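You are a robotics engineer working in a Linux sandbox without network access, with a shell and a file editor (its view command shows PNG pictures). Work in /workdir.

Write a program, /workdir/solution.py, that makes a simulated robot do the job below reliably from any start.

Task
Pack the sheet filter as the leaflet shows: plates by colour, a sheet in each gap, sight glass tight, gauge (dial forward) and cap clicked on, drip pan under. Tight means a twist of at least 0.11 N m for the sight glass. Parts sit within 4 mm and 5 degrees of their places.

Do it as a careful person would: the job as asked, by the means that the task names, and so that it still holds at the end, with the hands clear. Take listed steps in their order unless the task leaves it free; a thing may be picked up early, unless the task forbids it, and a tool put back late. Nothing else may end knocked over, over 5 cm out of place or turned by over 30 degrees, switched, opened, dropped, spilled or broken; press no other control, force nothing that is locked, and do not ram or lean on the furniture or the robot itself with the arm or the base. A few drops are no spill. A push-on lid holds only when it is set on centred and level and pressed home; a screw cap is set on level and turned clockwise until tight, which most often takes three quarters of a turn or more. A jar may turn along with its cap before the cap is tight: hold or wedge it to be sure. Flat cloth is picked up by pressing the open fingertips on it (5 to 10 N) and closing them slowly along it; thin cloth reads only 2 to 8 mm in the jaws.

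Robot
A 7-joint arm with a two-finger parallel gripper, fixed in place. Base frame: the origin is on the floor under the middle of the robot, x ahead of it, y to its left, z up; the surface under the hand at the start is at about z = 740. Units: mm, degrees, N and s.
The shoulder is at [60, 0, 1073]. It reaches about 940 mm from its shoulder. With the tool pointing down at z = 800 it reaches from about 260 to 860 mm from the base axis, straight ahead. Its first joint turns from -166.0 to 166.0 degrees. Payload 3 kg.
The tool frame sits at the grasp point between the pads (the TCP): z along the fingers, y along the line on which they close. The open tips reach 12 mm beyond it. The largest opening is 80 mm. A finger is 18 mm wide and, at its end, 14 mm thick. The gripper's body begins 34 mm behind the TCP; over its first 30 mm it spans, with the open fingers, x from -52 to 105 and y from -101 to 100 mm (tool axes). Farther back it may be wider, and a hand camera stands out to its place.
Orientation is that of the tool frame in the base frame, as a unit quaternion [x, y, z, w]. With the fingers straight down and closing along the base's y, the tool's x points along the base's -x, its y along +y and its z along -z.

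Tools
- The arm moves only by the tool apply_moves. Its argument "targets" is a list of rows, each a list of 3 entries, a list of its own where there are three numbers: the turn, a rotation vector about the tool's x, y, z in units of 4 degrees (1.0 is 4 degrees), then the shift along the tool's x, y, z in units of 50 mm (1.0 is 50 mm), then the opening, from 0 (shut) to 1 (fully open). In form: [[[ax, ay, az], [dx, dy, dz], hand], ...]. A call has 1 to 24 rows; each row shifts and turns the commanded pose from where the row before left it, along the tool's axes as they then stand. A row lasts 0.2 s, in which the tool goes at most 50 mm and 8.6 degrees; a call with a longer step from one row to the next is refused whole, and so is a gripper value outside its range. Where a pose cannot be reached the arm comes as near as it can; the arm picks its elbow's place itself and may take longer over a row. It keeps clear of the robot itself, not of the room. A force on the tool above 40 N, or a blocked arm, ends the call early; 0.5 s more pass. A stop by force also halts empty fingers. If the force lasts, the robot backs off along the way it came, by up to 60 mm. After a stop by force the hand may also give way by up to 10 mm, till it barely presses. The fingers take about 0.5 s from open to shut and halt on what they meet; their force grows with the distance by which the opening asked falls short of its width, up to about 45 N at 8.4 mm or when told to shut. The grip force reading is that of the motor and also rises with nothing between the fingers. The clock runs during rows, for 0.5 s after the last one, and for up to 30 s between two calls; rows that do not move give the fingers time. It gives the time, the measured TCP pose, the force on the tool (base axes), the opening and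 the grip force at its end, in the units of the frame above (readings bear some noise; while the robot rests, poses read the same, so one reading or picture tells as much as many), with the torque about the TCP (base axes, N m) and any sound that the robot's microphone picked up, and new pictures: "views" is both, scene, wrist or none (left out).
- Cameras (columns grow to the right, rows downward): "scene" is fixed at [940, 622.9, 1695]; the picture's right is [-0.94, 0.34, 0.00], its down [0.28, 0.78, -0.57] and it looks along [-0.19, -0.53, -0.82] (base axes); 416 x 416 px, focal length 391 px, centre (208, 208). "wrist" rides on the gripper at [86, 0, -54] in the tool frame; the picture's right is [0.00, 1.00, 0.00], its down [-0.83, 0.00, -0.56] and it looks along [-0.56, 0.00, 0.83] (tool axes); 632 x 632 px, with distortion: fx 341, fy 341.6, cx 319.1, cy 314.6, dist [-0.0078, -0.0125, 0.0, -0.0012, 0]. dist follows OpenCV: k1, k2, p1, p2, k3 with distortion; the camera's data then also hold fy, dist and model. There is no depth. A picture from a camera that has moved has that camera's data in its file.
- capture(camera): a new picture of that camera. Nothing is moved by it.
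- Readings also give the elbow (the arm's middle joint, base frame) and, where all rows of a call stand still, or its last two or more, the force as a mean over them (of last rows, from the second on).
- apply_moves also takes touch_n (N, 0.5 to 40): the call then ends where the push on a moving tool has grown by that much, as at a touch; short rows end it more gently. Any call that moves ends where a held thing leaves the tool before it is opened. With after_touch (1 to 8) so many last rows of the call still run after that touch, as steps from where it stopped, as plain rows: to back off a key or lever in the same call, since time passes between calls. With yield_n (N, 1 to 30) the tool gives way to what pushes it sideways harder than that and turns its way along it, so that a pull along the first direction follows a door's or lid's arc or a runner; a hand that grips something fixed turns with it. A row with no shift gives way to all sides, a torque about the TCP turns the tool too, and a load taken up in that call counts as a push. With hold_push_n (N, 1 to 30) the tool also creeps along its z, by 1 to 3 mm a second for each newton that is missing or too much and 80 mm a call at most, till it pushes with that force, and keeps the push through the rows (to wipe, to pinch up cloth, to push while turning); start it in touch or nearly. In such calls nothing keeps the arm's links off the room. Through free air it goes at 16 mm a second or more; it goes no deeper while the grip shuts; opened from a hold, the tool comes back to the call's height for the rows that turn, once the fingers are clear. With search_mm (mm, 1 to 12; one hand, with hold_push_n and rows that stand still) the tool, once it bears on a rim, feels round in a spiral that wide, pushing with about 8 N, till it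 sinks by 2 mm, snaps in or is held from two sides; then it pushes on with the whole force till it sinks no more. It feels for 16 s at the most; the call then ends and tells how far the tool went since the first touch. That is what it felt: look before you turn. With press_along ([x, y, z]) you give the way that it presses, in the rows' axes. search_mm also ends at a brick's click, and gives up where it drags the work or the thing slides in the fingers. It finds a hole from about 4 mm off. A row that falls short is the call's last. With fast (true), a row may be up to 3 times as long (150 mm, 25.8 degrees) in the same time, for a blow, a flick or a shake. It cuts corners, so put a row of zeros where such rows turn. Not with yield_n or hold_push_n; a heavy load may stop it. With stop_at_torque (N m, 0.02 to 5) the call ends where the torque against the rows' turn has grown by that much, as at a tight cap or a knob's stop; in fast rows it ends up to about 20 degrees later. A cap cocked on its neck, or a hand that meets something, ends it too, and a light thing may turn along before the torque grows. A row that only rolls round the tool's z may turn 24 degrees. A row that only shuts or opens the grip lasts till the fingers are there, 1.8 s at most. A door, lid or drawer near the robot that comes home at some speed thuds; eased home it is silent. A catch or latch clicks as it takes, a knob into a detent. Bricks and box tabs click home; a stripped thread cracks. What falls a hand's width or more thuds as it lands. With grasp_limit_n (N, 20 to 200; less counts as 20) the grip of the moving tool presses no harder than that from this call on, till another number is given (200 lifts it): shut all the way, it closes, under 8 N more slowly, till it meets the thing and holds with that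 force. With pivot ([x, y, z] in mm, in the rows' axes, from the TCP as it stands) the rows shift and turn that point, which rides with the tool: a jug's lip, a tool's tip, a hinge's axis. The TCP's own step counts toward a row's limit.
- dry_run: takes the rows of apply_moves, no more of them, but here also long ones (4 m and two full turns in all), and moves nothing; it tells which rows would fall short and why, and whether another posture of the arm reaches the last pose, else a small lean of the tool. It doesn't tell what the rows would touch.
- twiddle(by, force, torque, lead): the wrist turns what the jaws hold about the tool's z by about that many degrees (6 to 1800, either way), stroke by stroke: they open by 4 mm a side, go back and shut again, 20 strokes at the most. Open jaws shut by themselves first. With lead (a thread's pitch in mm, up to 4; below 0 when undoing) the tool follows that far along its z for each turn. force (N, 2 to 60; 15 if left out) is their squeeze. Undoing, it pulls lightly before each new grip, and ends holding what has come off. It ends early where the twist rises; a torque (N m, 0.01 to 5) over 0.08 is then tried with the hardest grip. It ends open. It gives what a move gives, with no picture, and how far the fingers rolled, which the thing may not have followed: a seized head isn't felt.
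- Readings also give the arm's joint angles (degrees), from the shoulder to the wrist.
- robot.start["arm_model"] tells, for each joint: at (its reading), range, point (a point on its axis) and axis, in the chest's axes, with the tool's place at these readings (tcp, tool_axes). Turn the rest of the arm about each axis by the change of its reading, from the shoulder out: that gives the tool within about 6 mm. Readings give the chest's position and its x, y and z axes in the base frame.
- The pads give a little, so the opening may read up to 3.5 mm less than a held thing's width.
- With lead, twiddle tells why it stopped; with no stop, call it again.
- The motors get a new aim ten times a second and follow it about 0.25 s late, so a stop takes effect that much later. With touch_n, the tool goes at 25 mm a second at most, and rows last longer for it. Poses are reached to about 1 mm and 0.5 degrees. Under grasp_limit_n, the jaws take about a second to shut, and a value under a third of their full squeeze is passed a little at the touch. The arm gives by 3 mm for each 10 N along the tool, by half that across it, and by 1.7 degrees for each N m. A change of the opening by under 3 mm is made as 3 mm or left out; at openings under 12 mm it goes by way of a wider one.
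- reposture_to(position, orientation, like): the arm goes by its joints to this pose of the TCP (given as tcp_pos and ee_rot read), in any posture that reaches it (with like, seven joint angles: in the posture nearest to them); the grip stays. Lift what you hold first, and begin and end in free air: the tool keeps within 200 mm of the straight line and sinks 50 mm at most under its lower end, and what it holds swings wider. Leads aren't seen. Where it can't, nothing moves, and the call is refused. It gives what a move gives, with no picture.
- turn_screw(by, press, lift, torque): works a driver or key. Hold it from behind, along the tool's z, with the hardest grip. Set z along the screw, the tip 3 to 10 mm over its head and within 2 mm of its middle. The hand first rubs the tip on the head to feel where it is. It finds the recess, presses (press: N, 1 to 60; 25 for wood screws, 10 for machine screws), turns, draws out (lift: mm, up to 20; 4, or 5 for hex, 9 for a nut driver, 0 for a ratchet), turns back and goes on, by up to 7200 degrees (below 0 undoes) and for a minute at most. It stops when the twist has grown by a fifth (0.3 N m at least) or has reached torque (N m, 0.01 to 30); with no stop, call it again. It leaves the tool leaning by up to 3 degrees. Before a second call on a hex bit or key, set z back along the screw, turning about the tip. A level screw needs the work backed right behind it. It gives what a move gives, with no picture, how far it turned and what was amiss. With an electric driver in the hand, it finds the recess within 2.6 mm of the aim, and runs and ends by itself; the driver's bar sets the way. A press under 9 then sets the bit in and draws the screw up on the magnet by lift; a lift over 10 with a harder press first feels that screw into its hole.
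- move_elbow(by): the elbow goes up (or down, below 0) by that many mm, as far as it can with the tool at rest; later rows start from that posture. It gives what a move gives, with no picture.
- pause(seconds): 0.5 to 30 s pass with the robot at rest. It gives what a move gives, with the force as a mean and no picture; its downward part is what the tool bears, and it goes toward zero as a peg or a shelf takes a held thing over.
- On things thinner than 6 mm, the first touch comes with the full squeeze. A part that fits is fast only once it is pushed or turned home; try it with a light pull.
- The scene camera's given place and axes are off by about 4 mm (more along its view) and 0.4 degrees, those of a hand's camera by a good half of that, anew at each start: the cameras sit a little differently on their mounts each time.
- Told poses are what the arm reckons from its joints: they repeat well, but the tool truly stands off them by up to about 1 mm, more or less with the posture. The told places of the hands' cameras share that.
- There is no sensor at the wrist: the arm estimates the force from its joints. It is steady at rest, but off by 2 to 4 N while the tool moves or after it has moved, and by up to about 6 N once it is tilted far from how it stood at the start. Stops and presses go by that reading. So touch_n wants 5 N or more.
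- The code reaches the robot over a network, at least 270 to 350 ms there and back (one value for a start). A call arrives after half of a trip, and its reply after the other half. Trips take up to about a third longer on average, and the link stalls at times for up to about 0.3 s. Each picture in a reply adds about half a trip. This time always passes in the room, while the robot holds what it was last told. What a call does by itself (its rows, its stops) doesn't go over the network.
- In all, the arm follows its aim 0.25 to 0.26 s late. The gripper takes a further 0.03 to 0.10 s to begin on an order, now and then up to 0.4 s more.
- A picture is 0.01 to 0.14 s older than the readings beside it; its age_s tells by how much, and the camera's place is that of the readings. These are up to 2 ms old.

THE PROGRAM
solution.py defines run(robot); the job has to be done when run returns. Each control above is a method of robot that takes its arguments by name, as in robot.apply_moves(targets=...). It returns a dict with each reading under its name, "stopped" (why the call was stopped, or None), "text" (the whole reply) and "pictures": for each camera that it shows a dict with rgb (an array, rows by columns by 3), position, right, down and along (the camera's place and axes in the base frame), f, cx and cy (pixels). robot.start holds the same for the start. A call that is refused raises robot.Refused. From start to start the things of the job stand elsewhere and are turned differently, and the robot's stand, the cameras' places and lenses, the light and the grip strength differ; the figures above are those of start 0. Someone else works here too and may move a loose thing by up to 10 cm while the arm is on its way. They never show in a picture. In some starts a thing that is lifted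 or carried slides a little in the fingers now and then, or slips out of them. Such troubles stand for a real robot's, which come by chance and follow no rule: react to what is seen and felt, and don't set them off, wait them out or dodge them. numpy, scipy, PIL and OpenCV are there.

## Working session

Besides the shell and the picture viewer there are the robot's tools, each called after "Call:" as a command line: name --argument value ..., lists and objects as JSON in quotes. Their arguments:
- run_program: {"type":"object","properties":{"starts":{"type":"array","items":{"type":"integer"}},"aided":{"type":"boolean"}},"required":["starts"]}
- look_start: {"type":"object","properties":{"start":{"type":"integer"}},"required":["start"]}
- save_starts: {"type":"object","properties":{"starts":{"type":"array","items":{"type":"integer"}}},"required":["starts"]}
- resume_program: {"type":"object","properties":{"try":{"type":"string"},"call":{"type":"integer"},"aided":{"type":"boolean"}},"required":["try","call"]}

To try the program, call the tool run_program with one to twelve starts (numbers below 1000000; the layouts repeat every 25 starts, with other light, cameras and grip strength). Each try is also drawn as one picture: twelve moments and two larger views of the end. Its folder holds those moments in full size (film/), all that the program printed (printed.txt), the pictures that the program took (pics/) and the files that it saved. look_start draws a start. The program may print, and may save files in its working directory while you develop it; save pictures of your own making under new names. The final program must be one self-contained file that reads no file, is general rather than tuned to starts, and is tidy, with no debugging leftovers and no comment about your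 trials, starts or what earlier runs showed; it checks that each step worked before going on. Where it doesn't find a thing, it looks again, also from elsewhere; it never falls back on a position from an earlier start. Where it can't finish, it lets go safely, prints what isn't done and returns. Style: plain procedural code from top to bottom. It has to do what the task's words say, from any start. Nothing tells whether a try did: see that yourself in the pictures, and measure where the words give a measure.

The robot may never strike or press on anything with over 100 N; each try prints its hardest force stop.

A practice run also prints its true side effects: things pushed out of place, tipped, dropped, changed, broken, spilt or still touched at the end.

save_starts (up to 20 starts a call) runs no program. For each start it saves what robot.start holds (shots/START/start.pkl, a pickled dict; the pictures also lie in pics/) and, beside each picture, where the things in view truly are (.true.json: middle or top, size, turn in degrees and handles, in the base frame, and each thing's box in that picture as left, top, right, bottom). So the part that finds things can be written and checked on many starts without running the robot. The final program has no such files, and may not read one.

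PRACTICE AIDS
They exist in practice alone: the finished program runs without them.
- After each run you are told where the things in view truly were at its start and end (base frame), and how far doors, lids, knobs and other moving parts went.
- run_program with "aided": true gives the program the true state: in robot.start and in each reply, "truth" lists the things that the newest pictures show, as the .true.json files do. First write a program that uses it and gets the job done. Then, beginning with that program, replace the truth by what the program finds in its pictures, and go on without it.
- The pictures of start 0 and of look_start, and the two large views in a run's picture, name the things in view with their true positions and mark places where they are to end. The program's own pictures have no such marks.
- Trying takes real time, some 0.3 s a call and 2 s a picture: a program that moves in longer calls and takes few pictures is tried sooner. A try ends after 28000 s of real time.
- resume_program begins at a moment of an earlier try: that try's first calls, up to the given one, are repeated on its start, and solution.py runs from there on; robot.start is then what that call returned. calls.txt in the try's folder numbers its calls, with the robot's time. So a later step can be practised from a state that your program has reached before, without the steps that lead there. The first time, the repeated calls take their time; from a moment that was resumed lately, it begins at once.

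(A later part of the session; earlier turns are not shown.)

```bash
cd /workdir; wc -l dev/src/*.py dev/*.py; cat dev/build.sh; cat dev/src/a_geometry.py dev/src/b_shapes.py
```

```text
   123 dev/src/a_geometry.py
    51 dev/src/b_shapes.py
   135 dev/src/c_arm.py
   100 dev/src/d_motion.py
    64 dev/src/e_pictures.py
    94 dev/src/f_fitting.py
   123 dev/src/g_search.py
    26 dev/src/h_kinds.py
    15 dev/armov.py
    40 dev/ba.py
    14 dev/data.py
    24 dev/dbg.py
    22 dev/fr.py
    24 dev/geo.py
    21 dev/harness.py
    81 dev/lib.py
    27 dev/m1.py
    15 dev/m2.py
    22 dev/m3.py
    29 dev/m4.py
   716 dev/main.py
    10 dev/mont.py
    57 dev/pfit.py
    22 dev/rec.py
   181 dev/vis.py
  2036 total
#!/bin/bash
cd /workdir/dev; cat src/*.py > main.py
"""Packs the sheet filter in the order of its leaflet.

Every thing has a model made of convex solids. A thing is found by its colours,
and its pose is then refined by fitting the model's edges to the hand camera's
pictures. The same models keep the arm clear of the things on the table.

Units are mm, degrees and N. A pose is a 4 x 4 matrix in the base frame. The
filter's own x runs from its inlet to its outlet, and its front faces -y.
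"""
import cv2
import numpy as np
from scipy.spatial import ConvexHull
from scipy.spatial.transform import Rotation

X, Y, Z = np.eye(3)
TABLE = 740.0
COLOURS = ["green", "red", "blue", "grey", "white", "black", "yellow", "brass", "pale", "brown"]


class Trouble(Exception):
    """A step that did not work."""


# ---------------------------------------------------------------- geometry

def unit(v):
    v = np.asarray(v, float)
    return v / (np.linalg.norm(v, axis=-1, keepdims=True) + 1e-12)


def turn(axis, degrees):
    return Rotation.from_rotvec(unit(axis) * degrees, degrees=True).as_matrix()


def rotation_vector(axes):
    return Rotation.from_matrix(axes).as_rotvec(degrees=True)


def pose(position=(0, 0, 0), axes=np.eye(3)):
    T = np.eye(4)
    T[:3, :3], T[:3, 3] = axes, position
    return T


def flat(x, y, z, yaw=0):
    return pose((x, y, z), turn(Z, yaw))


def inverse(T):
    return pose(-T[:3, :3].T @ T[:3, 3], T[:3, :3].T)


def carry(T, points):
    return np.asarray(points, float) @ T[:3, :3].T + T[:3, 3]


def raised(T, height):
    return pose(height * Z) @ T


def yaw_of(T):
    return np.degrees(np.arctan2(T[1, 0], T[0, 0]))


def angle_between(a, b):
    return np.degrees(np.arccos(np.clip(unit(a) @ unit(b), -1, 1)))


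def apart(A, B):
    """Distance and angle between two poses."""
    return (np.linalg.norm(A[:3, 3] - B[:3, 3]),
            np.linalg.norm(rotation_vector(A[:3, :3].T @ B[:3, :3])))


def between(A, B, share):
    swing = rotation_vector(A[:3, :3].T @ B[:3, :3])
    return pose(A[:3, 3] + share * (B[:3, 3] - A[:3, 3]),
                A[:3, :3] @ turn(swing, share * np.linalg.norm(swing)))


def box(x0, x1, y0, y1, z0, z1):
    return np.array([(x, y, z) for x in (x0, x1) for y in (y0, y1) for z in (z0, z1)], float)


def rod(radius, start, end, sides=24):
    along = unit(np.subtract(end, start))
    across = unit(np.cross(along, X if abs(along[0]) < 0.9 else Y))
    t = np.linspace(0, 2 * np.pi, sides, endpoint=False)[:, None]
    ring = radius * (np.cos(t) * across + np.sin(t) * np.cross(along, across))
    return np.vstack([ring + start, ring + end])


def post(radius, z0, z1, x=0, y=0, sides=24):
    return rod(radius, (x, y, z0), (x, y, z1), sides)


def make_shape(solids, spacing=4.0):
    """A model from (colour, corners) of convex solids: their faces, points on their edges, and coloured spots."""
    dice, faces, edges, spots = np.random.default_rng(0), [], [], []
    for colour, corners in solids:
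        hull = ConvexHull(corners)
        faces.append(np.unique(hull.equations.round(5), axis=0))
        for face, neighbours in enumerate(hull.neighbors):
            for i, other in enumerate(neighbours):
                n1, n2 = hull.equations[face, :3], hull.equations[other, :3]
                if other > face and n1 @ n2 < 0.9999:
                    a, b = corners[np.delete(hull.simplices[face], i)]
                    count = max(1, int(np.linalg.norm(b - a) / spacing))
                    for t in (np.arange(count) + 0.5) / count:
                        edges.append([a + t * (b - a), unit(b - a), n1, n2])
        triangles = corners[hull.simplices]
        area = np.linalg.norm(np.cross(*(triangles[:, 1:] - triangles[:, :1]).transpose(1, 0, 2)), axis=1)
        for face in dice.choice(len(area), int(hull.area ** 0.4) if colour else 0, p=area / area.sum()):
            spots.append((colour, dice.dirichlet((1, 1, 1)) @ triangles[face], hull.equations[face, :3]))
    spots = [(colour, at, normal) for colour, at, normal in spots
             if at[2] + normal[2] > 0 and all((f[:, :3] @ (at + 0.05 * normal) + f[:, 3]).max() > 0 for f in faces)]
    at, along, n1, n2 = dice.permutation(np.array(edges)).transpose(1, 0, 2)
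    corners = np.vstack([corners for _, corners in solids])
    middle = (corners.min(0) + corners.max(0)) / 2
    return dict(solids=solids, faces=faces, at=at, along=along, n1=n1, n2=n2, corners=corners, middle=middle,
                radius=np.linalg.norm(corners - middle, axis=1).max(),
                colours=np.array([COLOURS.index(spot[0]) for spot in spots], int),
                spots=np.array([spot[1] for spot in spots]), normals=np.array([spot[2] for spot in spots]))

# ---------------------------------------------------------------- the things

def filter_solids():
    solids = [(None, box(-55, 55, 73.5, 77, 0, 12)),
              (None, post(11.2, 92, 128.5, x=-114)), (None, post(6, 127.5, 128.55, x=-114)),
              (None, post(10.2, 92, 108.6, x=114)), (None, post(6.6, 108.6, 124, x=114, y=-1.8))]
    for s in (-1, 1):
        solids += [("green", np.vstack([box(s * 55.2, s * 79, -80, 80, 0, 141),
                                        box(s * 58.1, s * 77.4, -77.1, 77.1, 141, 144.3)])),
                   ("green", box(s * 79, s * 101.2, -57.6, 57.6, 0, 5.6)),
                   (None, box(-55, 55, s * 63.2, s * 71.8, 100, 116)),
                   (None, box(-55, 55, s * 32, s * 38, 29, 40)),
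                   (None, rod(9, (s * 79, 0, 92), (s * 128, 0, 92))),
                   (None, rod(4.5, (s * 128, 0, 92), (s * 146, 0, 92)))]
        solids += [(None, np.vstack([box(x - 8.2, x + 8.2, s * 63.2, s * 71.8, 116, 127),
                                     box(x - 6, x + 6, s * 66.3, s * 71.8, 127, 131.5)]))
                   for x in (-26, 0, 26)]
    return solids


def plate_solids(colour):
    return [(colour, np.vstack([box(-9.9, 9.9, -59.6, 59.6, 0, 101.2), box(-6.9, 6.9, -59.6, 59.6, 101.2, 104.3)])),
            (colour, box(-4.1, 4.1, -76, 76, 82, 93.6)), (colour, box(-3.5, 3.5, -14.6, 14.6, 104.3, 126))]


def pan_solids():
    rim = np.array([(-52, -50.5), (52, -50.5), (52, 84), (43, 93), (-43, 93), (-52, 84)])
    return [("grey", np.array([(x, y, z) for x, y in rim for z in (0, 18.3)])),
            ("grey", box(-12, 12, -93, -50.5, 0, 3.3)), ("black", post(8.8, 3.3, 29.3, y=-81.2))]


FILTER = make_shape(filter_solids())
PLATES = {colour: make_shape(plate_solids(colour)) for colour in ("red", "blue")}
SHEET = make_shape([("grey", box(-2, 2, -60, 60, 0, 120))], 1.3)
PAN = make_shape(pan_solids())
GAUGE = make_shape([("black", rod(24.7, (0, -10.8, 52), (0, 10.8, 52), 32)),
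                    ("white", rod(22.7, (0, -10.9, 52), (0, -10, 52), 32)),
                    ("brass", post(4.4, 1, 13.4)), ("brass", post(8.8, 13.4, 20.8, sides=6)),
                    ("brass", post(4.6, 20.8, 28))], 3)
GLASS = make_shape([("grey", post(16, 0, 13)), ("grey", post(14, 13, 56.5)),
                    ("grey", post(16, 56.5, 65.3)), ("brass", post(3.8, 65.3, 78))], 3)
CAP = make_shape([("yellow", post(10.8, 0, 19))], 3)
BOARD = make_shape([("pale", box(-27.8, 27.8, -104.7, 104.7, 0, 8)),
                    ("pale", post(13.8, 8, 23.6, y=-72.1)), (None, post(5.4, 22.6, 23.65, y=-72.1))])

LEAFLET = make_shape([("grey", np.array([(x, y, z) for x in (-210, 210)
                                         for y, z in ((-96.5, 0), (96.5, 0), (38, 265))]))], 8)
RACK = make_shape([("pale", box(-112, 112, -62, 62, 0, 10))]
                  + [("brown", box(x - 14, x + 14, y - 5, y + 5, 10, 110))
                     for x in range(-84, 85, 42) for y in (-40, 40)], 8)
```

```bash
cd /workdir; cat dev/src/c_arm.py dev/src/d_motion.py dev/src/e_pictures.py
```

```text
# ---------------------------------------------------------------- the arm's model

def make_arm(start):
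    """Joint axes of the arm, and spheres that cover its links, in the posture of the start."""
    told, chest = start["arm_model"], pose(start["chest position"], np.array(start["chest axes"]).T)
    point, axis = carry(chest, told["point"]), unit(np.array(told["axis"]) @ chest[:3, :3].T)
    spheres = [(2, point[2] - d * axis[2], 65) for d in (20, 100, 180)]
    spheres += [(3, point[3] + s * axis[3], 58) for s in (-45, 45)]
    spheres += [(4, point[4] - d * axis[4] + s * axis[5], r)
                for d, s, r in ((340, 0, 60), (275, 0, 60), (205, 12, 59), (145, 48, 51), (95, 72, 45), (45, 84, 45),
                                (0, 85, 48), (0, 40, 50), (0, -10, 50))]
    link, centre, radius = map(np.array, zip(*spheres))
    return dict(at=np.array(told["at"]), limits=np.array(told["range"]), point=point, axis=axis,
                cross=np.cross(axis[:, None], -np.eye(3)), link=link, centre=centre, radius=radius,
                tool=chest @ pose(told["tcp"], Rotation.from_matrix(np.array(told["tool_axes"]).T).as_matrix()))


def hand_spheres(opening):
    """Rows of x, y, z and radius that cover the hand, in the tool frame."""
    rows = [(0, y, -53, 20) for y in np.linspace(-83, 83, 11)]
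    rows += [(0, y, -80, 31) for y in np.linspace(-70, 70, 5)]
    rows += [(0, 0, z, 47) for z in (-135, -165, -195, -225)] + [(0, -68, -128, 28), (0, 88, -108, 14)]
    rows += [(-45, y, z, 8) for y in (-10, 10) for z in (-48, -60, -72)]
    rows += [(92, y, -62, 17) for y in (-4, 4)] + [(65, 0, -74, 10), (45, 0, -82, 10)]
    for side in (-1, 1):
        rows += [(x, side * (opening / 2 + y), z, 2) for x in (-7, 7) for y in (2, 7, 12) for z in (10, 2, -7)]
        rows += [(x, side * (opening / 2 + y), z, 6) for x in (-5, 5) for y, z in ((15, -16), (20, -27))]
    return np.array(rows, float)


def link_poses(arm, joints):
    """How each link has moved since the start, for postures of shape (n, 7)."""
    angle = np.radians(joints - arm["at"])[..., None, None]
    axes = np.eye(3) + np.sin(angle) * arm["cross"] + (1 - np.cos(angle)) * (arm["cross"] @ arm["cross"])
    links = np.zeros(joints.shape + (4, 4))
    links[..., :3, :3], links[..., 3, 3] = axes, 1
    links[..., :3, 3] = arm["point"] - (axes @ arm["point"][..., None])[..., 0]
    for i in range(1, 7):
        links[:, i] = links[:, i - 1] @ links[:, i]
    return links


def tool_poses(arm, joints):
    return link_poses(arm, joints)[:, 6] @ arm["tool"]


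def plain_postures(arm, targets):
    """Rough elbow-up postures for tool poses, from which to begin solving."""
    wrist = targets[:, :3, 3] - 200 * targets[:, :3, 2] - arm["point"][0]
    bearing = np.degrees(np.arctan2(wrist[:, 1], wrist[:, 0]))
    x, z = targets[:, :3, 0], targets[:, :3, 2]
    level = x - (z - Z) * (x[:, 2:] / (z[:, 2:] - 1.001))
    roll = bearing + 180 - np.degrees(np.arctan2(level[:, 1], level[:, 0]))
    middle = arm["limits"][6].mean()
    joints = np.tile([0.0, 15, 0, 100, 0, 65, 0], (len(targets), 1))
    joints[:, 0], joints[:, 6] = bearing, (roll - middle + 180) % 360 - 180 + middle
    return joints


def solve_joints(arm, targets, joints, rounds):
    """Postures for tool poses, with the elbow kept upright, and whether each pose is reached."""
    low, high = arm["limits"].T + [[7], [-7]]
    low[3] = 40
    for k in range(rounds + 1):
        links = link_poses(arm, joints)
        tool = links[:, 6] @ arm["tool"]
        shift = targets[:, :3, 3] - tool[:, :3, 3]
        twist = np.cross(tool[:, :3, :3], targets[:, :3, :3], axis=1).sum(2) / 2
        if k == rounds:
            aligned = np.abs(tool - targets)[:, :3, :3].max((1, 2)) < 0.01
            return joints, aligned & (np.linalg.norm(shift, axis=1) < 1)
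        axis = (links[..., :3, :3] @ arm["axis"][..., None])[..., 0]
        point = (links[..., :3, :3] @ arm["point"][..., None])[..., 0] + links[..., :3, 3]
        rates = np.concatenate([np.cross(axis, tool[:, None, :3, 3] - point) / 300, axis], 2)
        pull = np.zeros_like(joints)
        pull[:, 2] = -np.radians(joints[:, 2]) * (0.5 if k < rounds - 8 else 0)
        missing = np.hstack([shift / 300, twist])[..., None] - rates.mT @ pull[..., None]
        step = pull + (rates @ np.linalg.solve(rates.mT @ rates + 3e-4 * np.eye(6), missing))[..., 0]
        step *= np.minimum(1, 0.4 / (np.abs(step).max(1, keepdims=True) + 1e-9))
        joints = np.clip(joints + np.degrees(step), low, high)


def distance_to(things, points):
    """For each point, a lower bound of its distance from the things (exact enough up to 120 mm)."""
    nearest = np.full(len(points), 120.0)
    for shape, T in things:
        local = carry(inverse(T), points)
        near = np.flatnonzero(np.linalg.norm(local - shape["middle"], axis=1) < shape["radius"] + 120)
        local = local[near]
        for (_, corners), faces in zip(shape["solids"], shape["faces"]):
            outside = np.maximum(np.maximum(corners.min(0) - local, local - corners.max(0)), 0)
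            rough = np.linalg.norm(outside, axis=1)
            close = np.flatnonzero(rough < nearest[near])
            exact = (local[close] @ faces[:, :3].T + faces[:, 3]).max(1)
            nearest[near[close]] = np.minimum(nearest[near[close]],
                                              np.where(rough[close] > 0, np.maximum(rough[close], exact), exact))
    return nearest


def clearance(job, joints, opening, skip=(), load=None):
    """Room round the arm in each posture. Fingers need less of it than the hand, and the hand less than the links."""
    arm, hand = job["arm"], hand_spheres(opening)
    hand[:, 3] += np.where(hand[:, 3] > 6, 2, 0)
    if load is not None:
        hand = np.vstack([hand, np.c_[load, np.zeros(len(load))]])
    links = link_poses(arm, joints)
    tool, own = links[:, 6] @ arm["tool"], links[:, arm["link"]]
    centres = np.concatenate([(own[..., :3, :3] @ arm["centre"][..., None])[..., 0] + own[..., :3, 3],
                              hand[:, :3] @ tool[:, :3, :3].mT + tool[:, None, :3, 3]], 1)
    things = [thing for name, thing in job["things"].items() if name not in skip]
    room = np.minimum(distance_to(things, centres.reshape(-1, 3)).reshape(centres.shape[:2]),
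                      centres[..., 2] - job["floor"])
    return (room - np.r_[arm["radius"] + 8, hand[:, 3]]).min(1)


def rate_paths(job, paths, opening, skip=(), need=1.0, load=None):
    """The cost of following each list of tool poses (infinite if it can't be done), and its first posture."""
    arm, paths = job["arm"], np.asarray(paths)
    cost, first = np.full(len(paths), np.inf), np.zeros((len(paths), 7))
    alive, joints, worst = np.arange(len(paths)), plain_postures(arm, paths[:, 0]), np.zeros(len(paths))
    for k in range(paths.shape[1]):
        joints, reached = solve_joints(arm, paths[alive, k], joints, 12 if k else 30)
        alive, joints = alive[reached], joints[reached]
        room = clearance(job, joints, opening, skip, load) - need
        alive, joints, room = alive[room > 0], joints[room > 0], room[room > 0]
        if k == 0:
            first[alive] = joints
        to_limit = np.minimum(joints - arm["limits"][:, 0], arm["limits"][:, 1] - joints).min(1)
        strain = (np.maximum(0, 25 - to_limit) * 2 + np.maximum(0, 60 - joints[:, 3]) * 1.5
                  + np.maximum(0, 20 - np.abs(joints[:, 5])) * 2 + np.abs(joints[:, 4]) * 0.1)
        worst[alive] = np.maximum(worst[alive], strain + 40 / (1 + room / 3))
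    cost[alive] = worst[alive]
    return cost, first


# ---------------------------------------------------------------- moving

def tool_pose(job):
    return pose(job["reply"]["tcp_pos"], Rotation.from_quat(job["reply"]["ee_rot"]).as_matrix())


def width(job):
    return job["reply"]["grip_width"]


def send(job, rows, **options):
    job["reply"] = job["robot"].apply_moves(targets=rows, **options)
    if job["reply"]["stopped"]:
        job["aim"] = tool_pose(job)
    return job["reply"]["stopped"]


def rest_rows(job, count):
    return [[[0, 0, 0], [0, 0, 0], job["hand"]]] * count


def line_rows(job, start, goal, step, swing=8.0):
    """Rows along the straight line between two tool poses."""
    distance, angle = apart(start, goal)
    count = int(max(distance / step, angle / swing)) + 1
    stops = [between(start, goal, k / count) for k in range(count + 1)]
    moves = [inverse(a) @ b for a, b in zip(stops, stops[1:])]
    return [[(rotation_vector(m[:3, :3]) / 4).tolist(), (m[:3, 3] / 50).tolist(), job["hand"]] for m in moves]


def slide(job, goal, step=30.0, **options):
    """Moves the tool along a straight line. Gives the reason if it was stopped."""
    rows, job["aim"] = line_rows(job, job["aim"], goal, step), goal
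    for k in range(0, len(rows), 24):
        stopped = send(job, rows[k:k + 24], **options)
        if stopped:
            return stopped
    return None


def set_opening(job, opening, **options):
    job["hand"] = float(np.clip(opening / 80, 0, 1))
    send(job, rest_rows(job, 2), **options)


def carried_points(job):
    """Points on the held thing, in the tool frame."""
    if job["held"] is None:
        return None
    shape, grip = job["held"]
    return carry(grip, np.vstack([shape["corners"][::3], shape["at"][::len(shape["at"]) // 40]]))


def plan_route(job, goal):
    """Postures by way of which the arm gets to a posture, swung up from the shoulder where things are in its way."""
    start = np.array(job["reply"]["joint angles"])
    up = -np.eye(7)[1]
    routes = [[start, goal]]
    for lift in (8, 16, 26, 38):
        routes += [[start, (start + goal) / 2 + lift * up, goal], [start, goal + lift * up, goal],
                   [start, start + lift * up, goal], [start, start + lift * up, goal + lift * up, goal]]
    best, most = None, -np.inf
    for route in routes:
        joints = np.vstack([np.linspace(a, b, int(np.abs(b - a).max() / 2.5) + 3) for a, b in zip(route, route[1:])])
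        room = clearance(job, joints, width(job), load=carried_points(job))
        swept = np.linalg.norm(np.diff(tool_poses(job["arm"], joints)[:, :3, 3], axis=0), axis=1)
        gone = np.r_[0, swept.cumsum()]
        wanted = np.minimum(25, np.minimum(room[0] + 0.2 * gone, room[-1] + 0.2 * (gone[-1] - gone)))
        if (room - wanted).min() > -3:
            return route[1:]
        if room.min() > most:
            best, most = route[1:], room.min()
    if most < 0:
        raise Trouble("no free way for the arm")
    return best


def swing_to(job, joints, goal=None, splits=3):
    """One move by the joints; made in halves if the robot refuses it whole."""
    goal = tool_poses(job["arm"], joints[None])[0] if goal is None else goal
    try:
        job["reply"] = job["robot"].reposture_to(position=goal[:3, 3].tolist(), like=joints.tolist(),
                                                 orientation=Rotation.from_matrix(goal[:3, :3]).as_quat().tolist())
        job["aim"] = tool_pose(job) if job["reply"]["stopped"] else goal
    except job["robot"].Refused as refusal:
        if splits == 0:
            raise Trouble(f"the arm can't get there ({refusal})")
        swing_to(job, (joints + job["reply"]["joint angles"]) / 2, splits=splits - 1)
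        swing_to(job, joints, goal, splits - 1)


def travel(job, goal, joints):
    """Brings the tool to a pose, in the given posture, clear of all that is known to be on the table."""
    route = plan_route(job, joints)
    for stop in route:
        swing_to(job, stop, goal if stop is route[-1] else None)
        if job["reply"]["stopped"]:
            raise Trouble(f"the arm was stopped on its way ({job['reply']['stopped']})")


# ---------------------------------------------------------------- pictures

def make_view(picture, correction=np.eye(4)):
    axes = np.array([picture["right"], picture["down"], picture["along"]], float).T
    told = pose(picture["position"], Rotation.from_matrix(axes).as_matrix())
    image = cv2.GaussianBlur(picture["rgb"].astype(np.float32), (0, 0), 0.7)
    image *= 190 / np.percentile(image.max(2), 85)
    return dict(told=told, eye=told @ correction, image=image, size=len(image), blind=[],
                focal=np.array([picture["f"], picture.get("fy", picture["f"])]),
                centre=np.array([picture["cx"], picture["cy"]]) - 0.5, distortion=picture.get("dist", [0] * 5))


def finger_shape(opening):
    solids = [box(-22, 22, -104, 104, -110, -32)]
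    for s in (-1, 1):
        inner = s * opening / 2
        solids += [box(-10.5, 10.5, inner - s, inner + s * 15.5, -11, 13.5),
                   np.vstack([box(-10.5, 10.5, inner + s * 5, inner + s * 17, -9, -8),
                              box(-13, 13, inner + s * 12, inner + s * 28, -26, -25)]),
                   box(-13, 13, inner + s * 6, inner + s * 28, -40, -23)]
    return make_shape([(None, corners) for corners in solids], 100)


def take_picture(job):
    reply = job["robot"].capture(camera="wrist")
    view = make_view(reply["pictures"]["wrist"], job["correction"])
    view["tool"] = view["told"] @ inverse(job["mount"])
    view["blind"] = [(finger_shape(width(job)), view["tool"])]
    return view


def project(view, points):
    local = carry(inverse(view["eye"]), points)
    x, y = np.moveaxis(np.clip(local[..., :2] / np.maximum(local[..., 2:], 1), -1.6, 1.6), -1, 0)
    k1, k2, p1, p2, k3 = view["distortion"]
    r = x * x + y * y
    scale = 1 + r * (k1 + r * (k2 + r * k3))
    u = x * scale + 2 * p1 * x * y + p2 * (r + 2 * x * x)
    v = y * scale + p1 * (r + 2 * y * y) + 2 * p2 * x * y
    return np.stack([u, v], -1) * view["focal"] + view["centre"]


def look_at(job, target, distances, bearing=0, pitch=65, skip=()):
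    """Takes a picture of a point from the best pose near the wanted distance, bearing and pitch.

    The bearing is that of the camera's gaze, counted from the direction in which the arm reaches."""
    target = np.asarray(target, float)
    outward = np.degrees(np.arctan2(*(target - job["arm"]["point"][0])[1::-1]))
    poses, penalty = [], []
    for rank, distance in enumerate(distances):
        for aside in (0, -20, 20, -45, 45, -75, 75):
            for steeper in (0, -12, 12, -24, -36):
                gaze = turn(Z, outward + bearing + aside) @ turn(Y, pitch + steeper)
                axes = gaze @ np.array([Y, Z, X]).T @ turn(X, -9)
                poses.append([pose(target - distance * gaze[:, 0], axes) @ inverse(job["mount"])])
                penalty.append(12 * rank + 0.4 * abs(aside) + 0.7 * abs(steeper))
    cost, joints = rate_paths(job, poses, width(job), skip, need=15, load=carried_points(job))
    best = np.argmin(cost + penalty)
    if np.isinf(cost[best]):
        raise Trouble("no pose to look from")
    travel(job, poses[best][0], joints[best])
    return take_picture(job)
```

```bash
cd /workdir; cat dev/src/f_fitting.py dev/src/g_search.py dev/src/h_kinds.py
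```

```text
# ---------------------------------------------------------------- fitting models to pictures

def sample(image, pixels):
    spots = pixels.reshape(len(pixels), -1, 2).astype(np.float32)
    values = [cv2.remap(image, spots[k:k + 30000], None, cv2.INTER_LINEAR, borderMode=cv2.BORDER_REPLICATE)
              for k in range(0, len(spots), 30000)]
    return np.concatenate(values).reshape(pixels.shape[:-1] + image.shape[2:])


def hidden(shape, T, points, eye):
    """Which points the thing hides from the eye."""
    points, eye = carry(inverse(T), points), carry(inverse(T), eye)
    covered = np.zeros(len(points), bool)
    sight = unit(points - eye)
    near = np.flatnonzero(np.linalg.norm(np.cross(shape["middle"] - eye, sight), axis=1) < shape["radius"])
    for faces in shape["faces"] if len(near) else ():
        here = points[near] @ faces[:, :3].T + faces[:, 3] + 0.3
        there = faces[:, :3] @ eye + faces[:, 3] + 0.3
        share = here / (here - there + 1e-12)
        enters = np.where(here > there, share, 0).max(1)
        leaves = np.where(here < there, share, 1).min(1)
        covered[near] |= np.maximum(enters, 0) < np.minimum(leaves, 1)
    return covered


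def in_sight(view, points, things):
    pixels = project(view, points)
    seen = ((pixels > 5) & (pixels < view["size"] - 6)).all(1) & (carry(inverse(view["eye"]), points)[:, 2] > 15)
    for shape, T in [*view["blind"], *things]:
        seen[seen] = ~hidden(shape, T, points[seen], view["eye"][:3, 3])
    return seen


def outline(view, shape, T, others):
    """Points and directions of the thing's edges that the picture should show."""
    sight = unit(carry(inverse(T), view["eye"][:3, 3]) - shape["at"])
    f1, f2 = (sight * shape["n1"]).sum(1), (sight * shape["n2"]).sum(1)
    sharp = (shape["n1"] * shape["n2"]).sum(1) < 0.9
    picked = np.flatnonzero((f1 * f2 < 0) | (sharp & (np.minimum(f1, f2) > 0.12)))
    picked = picked[in_sight(view, carry(T, shape["at"][picked]), [(shape, T), *others])]
    return carry(T, shape["at"][picked]), shape["along"][picked] @ T[:3, :3].T


def find_edges(view, points, along, reach):
    """For each point: the way to the nearest edge in pixels, its weight, and pixels gained per mm of shift."""
    pixels = project(view, points)
    tangent = unit(project(view, points + along) - pixels)
    normal = tangent[:, ::-1] * (1, -1)
    steps = np.arange(-reach - 1.5, reach + 1.51, 0.5)
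    line = pixels[:, None] + steps[:, None] * normal[:, None]
    profile = sum(sample(view["image"], line + s * tangent[:, None]) for s in (-1.5, 0, 1.5)) / 3
    slope = np.linalg.norm(profile[:, 2:] - profile[:, :-2], axis=2)
    left, middle, right, steps = slope[:, :-2], slope[:, 1:-1], slope[:, 2:], steps[2:-2]
    merit = np.where((middle >= left) & (middle > right), np.sqrt(middle) * np.exp(-(steps / reach) ** 2), 0)
    best = np.arange(len(pixels)), merit.argmax(1)
    a, b, c = left[best], middle[best], right[best]
    offset = steps[best[1]] + 0.25 * np.clip((a - c) / np.minimum(a - 2 * b + c, -1e-6), -2, 2)
    weight = np.where(merit[best] > 0, np.clip((b - 2.5) / 10, 0, 1), 0)
    gain = np.stack([((project(view, points + 0.1 * e) - pixels) * normal).sum(1) * 10 for e in np.eye(3)], 1)
    return offset, weight, gain


def refine(views, shape, T, others, play, reaches=(6, 4, 3, 2, 2), axes=np.eye(3), camera_play=(0,) * 6):
    """Fits a pose to the pictures. Gives it, and the share of its edges that were found in place.

    play tells how far the thing may shift along and turn about the given axes, camera_play the same
    for the camera on its mount."""
    scale = np.r_[play, camera_play] * np.tile(np.repeat([1, np.pi / 180], 3), 2)
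    total, share = np.zeros(12), 0.0
    for reach in reaches:
        middle, rows = carry(T, shape["middle"]), []
        for view in views:
            points, along = outline(view, shape, T, others)
            if len(points):
                offset, weight, gain = find_edges(view, points, along, reach)
                eye = view["eye"]
                rows.append(np.c_[gain @ axes, np.cross(points - middle, gain) @ axes, -gain @ eye[:3, :3],
                                  -np.cross(points - eye[:3, 3], gain) @ eye[:3, :3], offset, weight])
        if sum(map(len, rows)) < 12:
            return T, 0.0
        rows = np.vstack(rows)
        rates, offset, weight, step = rows[:, :12] * scale, rows[:, 12], rows[:, 13], np.zeros(12)
        for _ in range(5):
            trust = weight / (1 + ((offset - rates @ step) / (0.3 * reach)) ** 2)
            step = np.linalg.solve(rates.T * trust @ rates + 4 * np.eye(12), rates.T * trust @ offset - 4 * total)
        share = (weight * (np.abs(offset - rates @ step) < 1.2)).mean()
        total, step = total + step, step * scale
        swing = Rotation.from_rotvec(axes @ step[3:6]).as_matrix()
        T = pose(middle + axes @ step[:3], swing) @ pose(-middle) @ T
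        for view in views:
            view["eye"] = view["eye"] @ pose(step[6:9], Rotation.from_rotvec(step[9:]).as_matrix())
    return T, share


# ---------------------------------------------------------------- searching pictures

def ramp(values, low, high):
    return np.clip((values - low) / (high - low), 0, 1)


def colour_maps(image):
    """How much each pixel looks like each colour. Hues and brightness are counted from those of the table's wood."""
    r, g, b = np.moveaxis(np.log(image + 3), 2, 0)
    wood = (np.abs(g - r + 0.35) < 0.25) & (np.abs(b - g + 0.35) < 0.27) & (r > 4.1)
    wood[len(image) * 2 // 3:] = False
    green, blue, light = [tone - (np.median(tone[wood]) if wood.mean() > 0.05 else usual)
                          for tone, usual in ((g - r, -0.28), (b - g, -0.33), (g, 4.9))]
    maps = dict(green=ramp(green, 0.26, 0.38) * ramp(blue, 0.42, 0.3),
                red=ramp(green, -0.03, -0.18) * ramp(blue - green, 0.25, 0.4),
                blue=ramp(blue, 0.36, 0.48) * ramp(green, 0.25, 0.4),
                grey=ramp(green + blue, 0.1, 0.28) * ramp(green, 0.45, 0.33) * ramp(light, -1.2, -0.7)
                * ramp(blue, -0.06, 0.04),
                yellow=ramp(green - blue, 0.15, 0.35) * ramp(light, -0.1, 0.2),
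                brass=ramp(green - blue, 0.12, 0.35),
                pale=ramp(green, -0.02, 0.07) * ramp(green - blue, 0.0, 0.1) * ramp(light, -0.4, -0.1),
                brown=ramp(green, 0.0, -0.15) * ramp(light, -0.2, -0.6))
    maps["white"] = maps["grey"] * ramp(light, -0.45, -0.1)
    maps["black"] = (ramp(light - 0.45 * maps["grey"], -0.55, -0.9)
                     * (1 - np.maximum.reduce([maps[c] for c in ("green", "red", "blue")])))
    return np.array([maps[colour] for colour in COLOURS], np.float32)


def edge_maps(image):
    """For twelve directions, how clearly an edge runs that way at or near each pixel."""
    dy, dx = np.gradient(image, axis=(0, 1))
    c, s = (dx * dx - dy * dy).sum(2), (2 * dx * dy).sum(2)
    square = np.hypot(c, s) + 1e-6
    strength = ramp(np.sqrt(square), 2.5, 9)
    agreement = [-(c * np.cos(t) + s * np.sin(t)) / square for t in np.arange(12) * np.pi / 6]
    return np.array([cv2.blur(cv2.dilate(np.float32(strength * ramp(a, 0.6, 0.93)), np.ones((3, 3))), (3, 3))
                     for a in agreement])


def prepare(view):
    """Adds to a view what searches need: its maps, and which pixels the hand leaves free."""
    if "free" not in view:
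        free = np.ones((view["size"],) * 2, np.uint8)
        for shape, T in view["blind"]:
            for _, corners in shape["solids"]:
                cv2.fillConvexPoly(free, cv2.convexHull(project(view, carry(T, corners)).astype(np.int32)), 0)
        free[[0, -1]] = free[:, [0, -1]] = 0
        view.update(free=free, colours=colour_maps(view["image"]), edges=edge_maps(view["image"]))


def read_maps(view, maps, layer, pixels, counted):
    """The sum of the maps' values at the counted pixels that are free, and their number."""
    column, row = np.moveaxis(np.clip(pixels + 0.5, 0, view["size"] - 1).astype(int), -1, 0)
    counted = counted & (view["free"][row, column] > 0)
    return np.array([(view[maps][layer, row, column] * counted).sum(1), counted.sum(1)])


def rate_poses(views, shape, axes, places):
    """How well colours and edges in the pictures agree with the thing, turned by axes, at each of the places."""
    colour, edge, most = 0, 0, 0
    spots, normals = shape["spots"] @ axes.T, shape["normals"] @ axes.T
    at, along, n1, n2 = [shape[key][:700] @ axes.T for key in ("at", "along", "n1", "n2")]
    for view in views:
        sight = unit(view["eye"][:3, 3] - places - axes @ shape["middle"])
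        facing = sight @ normals.T > 0.15
        seen = read_maps(view, "colours", shape["colours"], project(view, places[:, None] + spots), facing)
        colour, most = colour + seen, np.maximum(most, seen[1] / (facing.sum(1) + 1))
        f1, f2 = sight @ n1.T, sight @ n2.T
        shown = (f1 * f2 < 0) | (((n1 * n2).sum(1) < 0.9) & (np.minimum(f1, f2) > 0.12))
        some = np.flatnonzero(shown.mean(0) > 0.15)[:90]
        pixels = project(view, places[:, None] + at[some])
        run = project(view, places[:, None] + at[some] + along[some]) - pixels
        layer = np.round(np.arctan2(run[..., 1], run[..., 0]) * 12 / np.pi).astype(int) % 12
        edge = edge + read_maps(view, "edges", layer, pixels, shown[:, some])
    return colour[0] / (colour[1] + 2) * edge[0] / (edge[1] + 5) * ramp(most, 0.1, 0.5)


def colour_share(views, shape, T, others):
    """How much of the thing's surface in sight has the right colour."""
    points, normals, values = carry(T, shape["spots"]), shape["normals"] @ T[:3, :3].T, []
    for view in views:
        prepare(view)
        seen = (unit(view["eye"][:3, 3] - points) * normals).sum(1) > 0.15
        seen &= in_sight(view, points, [(shape, T), *others])
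        column, row = np.round(project(view, points[seen])).astype(int).T
        values += list(view["colours"][shape["colours"][seen], row, column])
    return sum(values) / (len(values) + 2)


def propose(views, shape, rests, centre, reach, count):
    """The likeliest poses of a thing that lies in one of its rests, turned any way, within reach of a point."""
    for view in views:
        prepare(view)
    step = max(5.0, shape["radius"] / 14)
    grid = np.mgrid[-reach:reach:step, -reach:reach:step, :1].reshape(3, -1).T
    grid = grid[np.linalg.norm(grid, axis=1) < reach] + (centre[0], centre[1], TABLE)
    found = []
    for rest, span in rests:
        middle = carry(rest, shape["middle"])
        tint = sum(read_maps(view, "colours", shape["colours"][0], project(view, grid[:, None] + middle[2] * Z + np.array(
            [(0, 0, 0), X, -X, Y, -Y]) * shape["radius"] * 0.4), True) for view in views)
        likely = grid[tint[0] > 0.25 * tint[1] + 0.1]
        for yaw in np.arange(0, span, np.degrees(1.5 * step / shape["radius"])) if len(likely) else ():
            T = flat(0, 0, 0, yaw) @ pose(-middle * (1, 1, 0)) @ rest
            rating = rate_poses(views, shape, T[:3, :3], likely + T[:3, 3])
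            found += [(rating[k], pose(likely[k]) @ T) for k in np.argsort(-rating)[:count]]
    kept = []
    for rating, T in sorted(found, key=lambda pair: -pair[0]):
        probes = carry(T, shape["at"][:12])
        if len(kept) < count and all(np.linalg.norm(probes - other, axis=1).max() > 2.5 * step for _, other in kept):
            kept.append((T, probes))
    return [T for T, _ in kept]


def search(views, shape, rests, centre, reach, others, play, count=12):
    """Fitted poses of a thing, with how well they fit, the best first."""
    found = []
    for T in propose(views, shape, rests, centre, reach, count):
        T, share = refine(views, shape, T, others, play, (5, 4, 3, 2, 2))
        found.append((share * colour_share(views, shape, T, others), T))
    return sorted(found, key=lambda pair: -pair[0])


def resting(shape, height, *turns):
    """The thing turned by (axis, degrees) in that order, with its middle at a height above the origin."""
    axes = np.eye(3)
    for axis, degrees in turns:
        axes = turn(axis, degrees) @ axes
    return pose(height * Z, axes) @ pose(-shape["middle"])


LEVEL, LOOSE = (6, 6, 0.5, 0.1, 0.1, 6), (6, 6, 6, 6, 6, 12)
KINDS = dict(
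    filter=dict(shape=FILTER, rests=[(pose(), 360)], play=(20, 20, 0, 0, 0, 10)),
    leaflet=dict(shape=LEAFLET, rests=[(pose(), 360)], play=(20, 20, 0, 0, 0, 10)),
    rack=dict(shape=RACK, rests=[(pose(), 180)], play=LEVEL),
    board=dict(shape=BOARD, rests=[(pose(), 360)], play=LEVEL),
    red=dict(shape=PLATES["red"], rests=[(pose(10 * Z), 180)], play=LEVEL),
    blue=dict(shape=PLATES["blue"], rests=[(pose(10 * Z), 180)], play=LEVEL),
    sheet=dict(shape=SHEET, rests=[(pose(10 * Z), 180)], play=LEVEL),
    pan=dict(shape=PAN, rests=[(pose(), 360)], play=LEVEL),
    cap=dict(shape=CAP, rests=[(pose(7 * Z), 1)], play=(6, 6, 4, 0.1, 0.1, 0)),
    gauge=dict(shape=GAUGE, play=LOOSE, rests=[(pose(12 * Z), 360)]
               + [(resting(GAUGE, 15, (X, 90 * s)), 360) for s in (1, -1)]
               + [(resting(GAUGE, 24, (Y, 100 * s)), 360) for s in (1, -1)]),
    glass=dict(shape=GLASS, play=LOOSE, rests=[(pose(7 * Z), 1), (resting(GLASS, 22, (X, 90)), 360),
                                               (resting(GLASS, 34, (X, 70)), 360)]))
```

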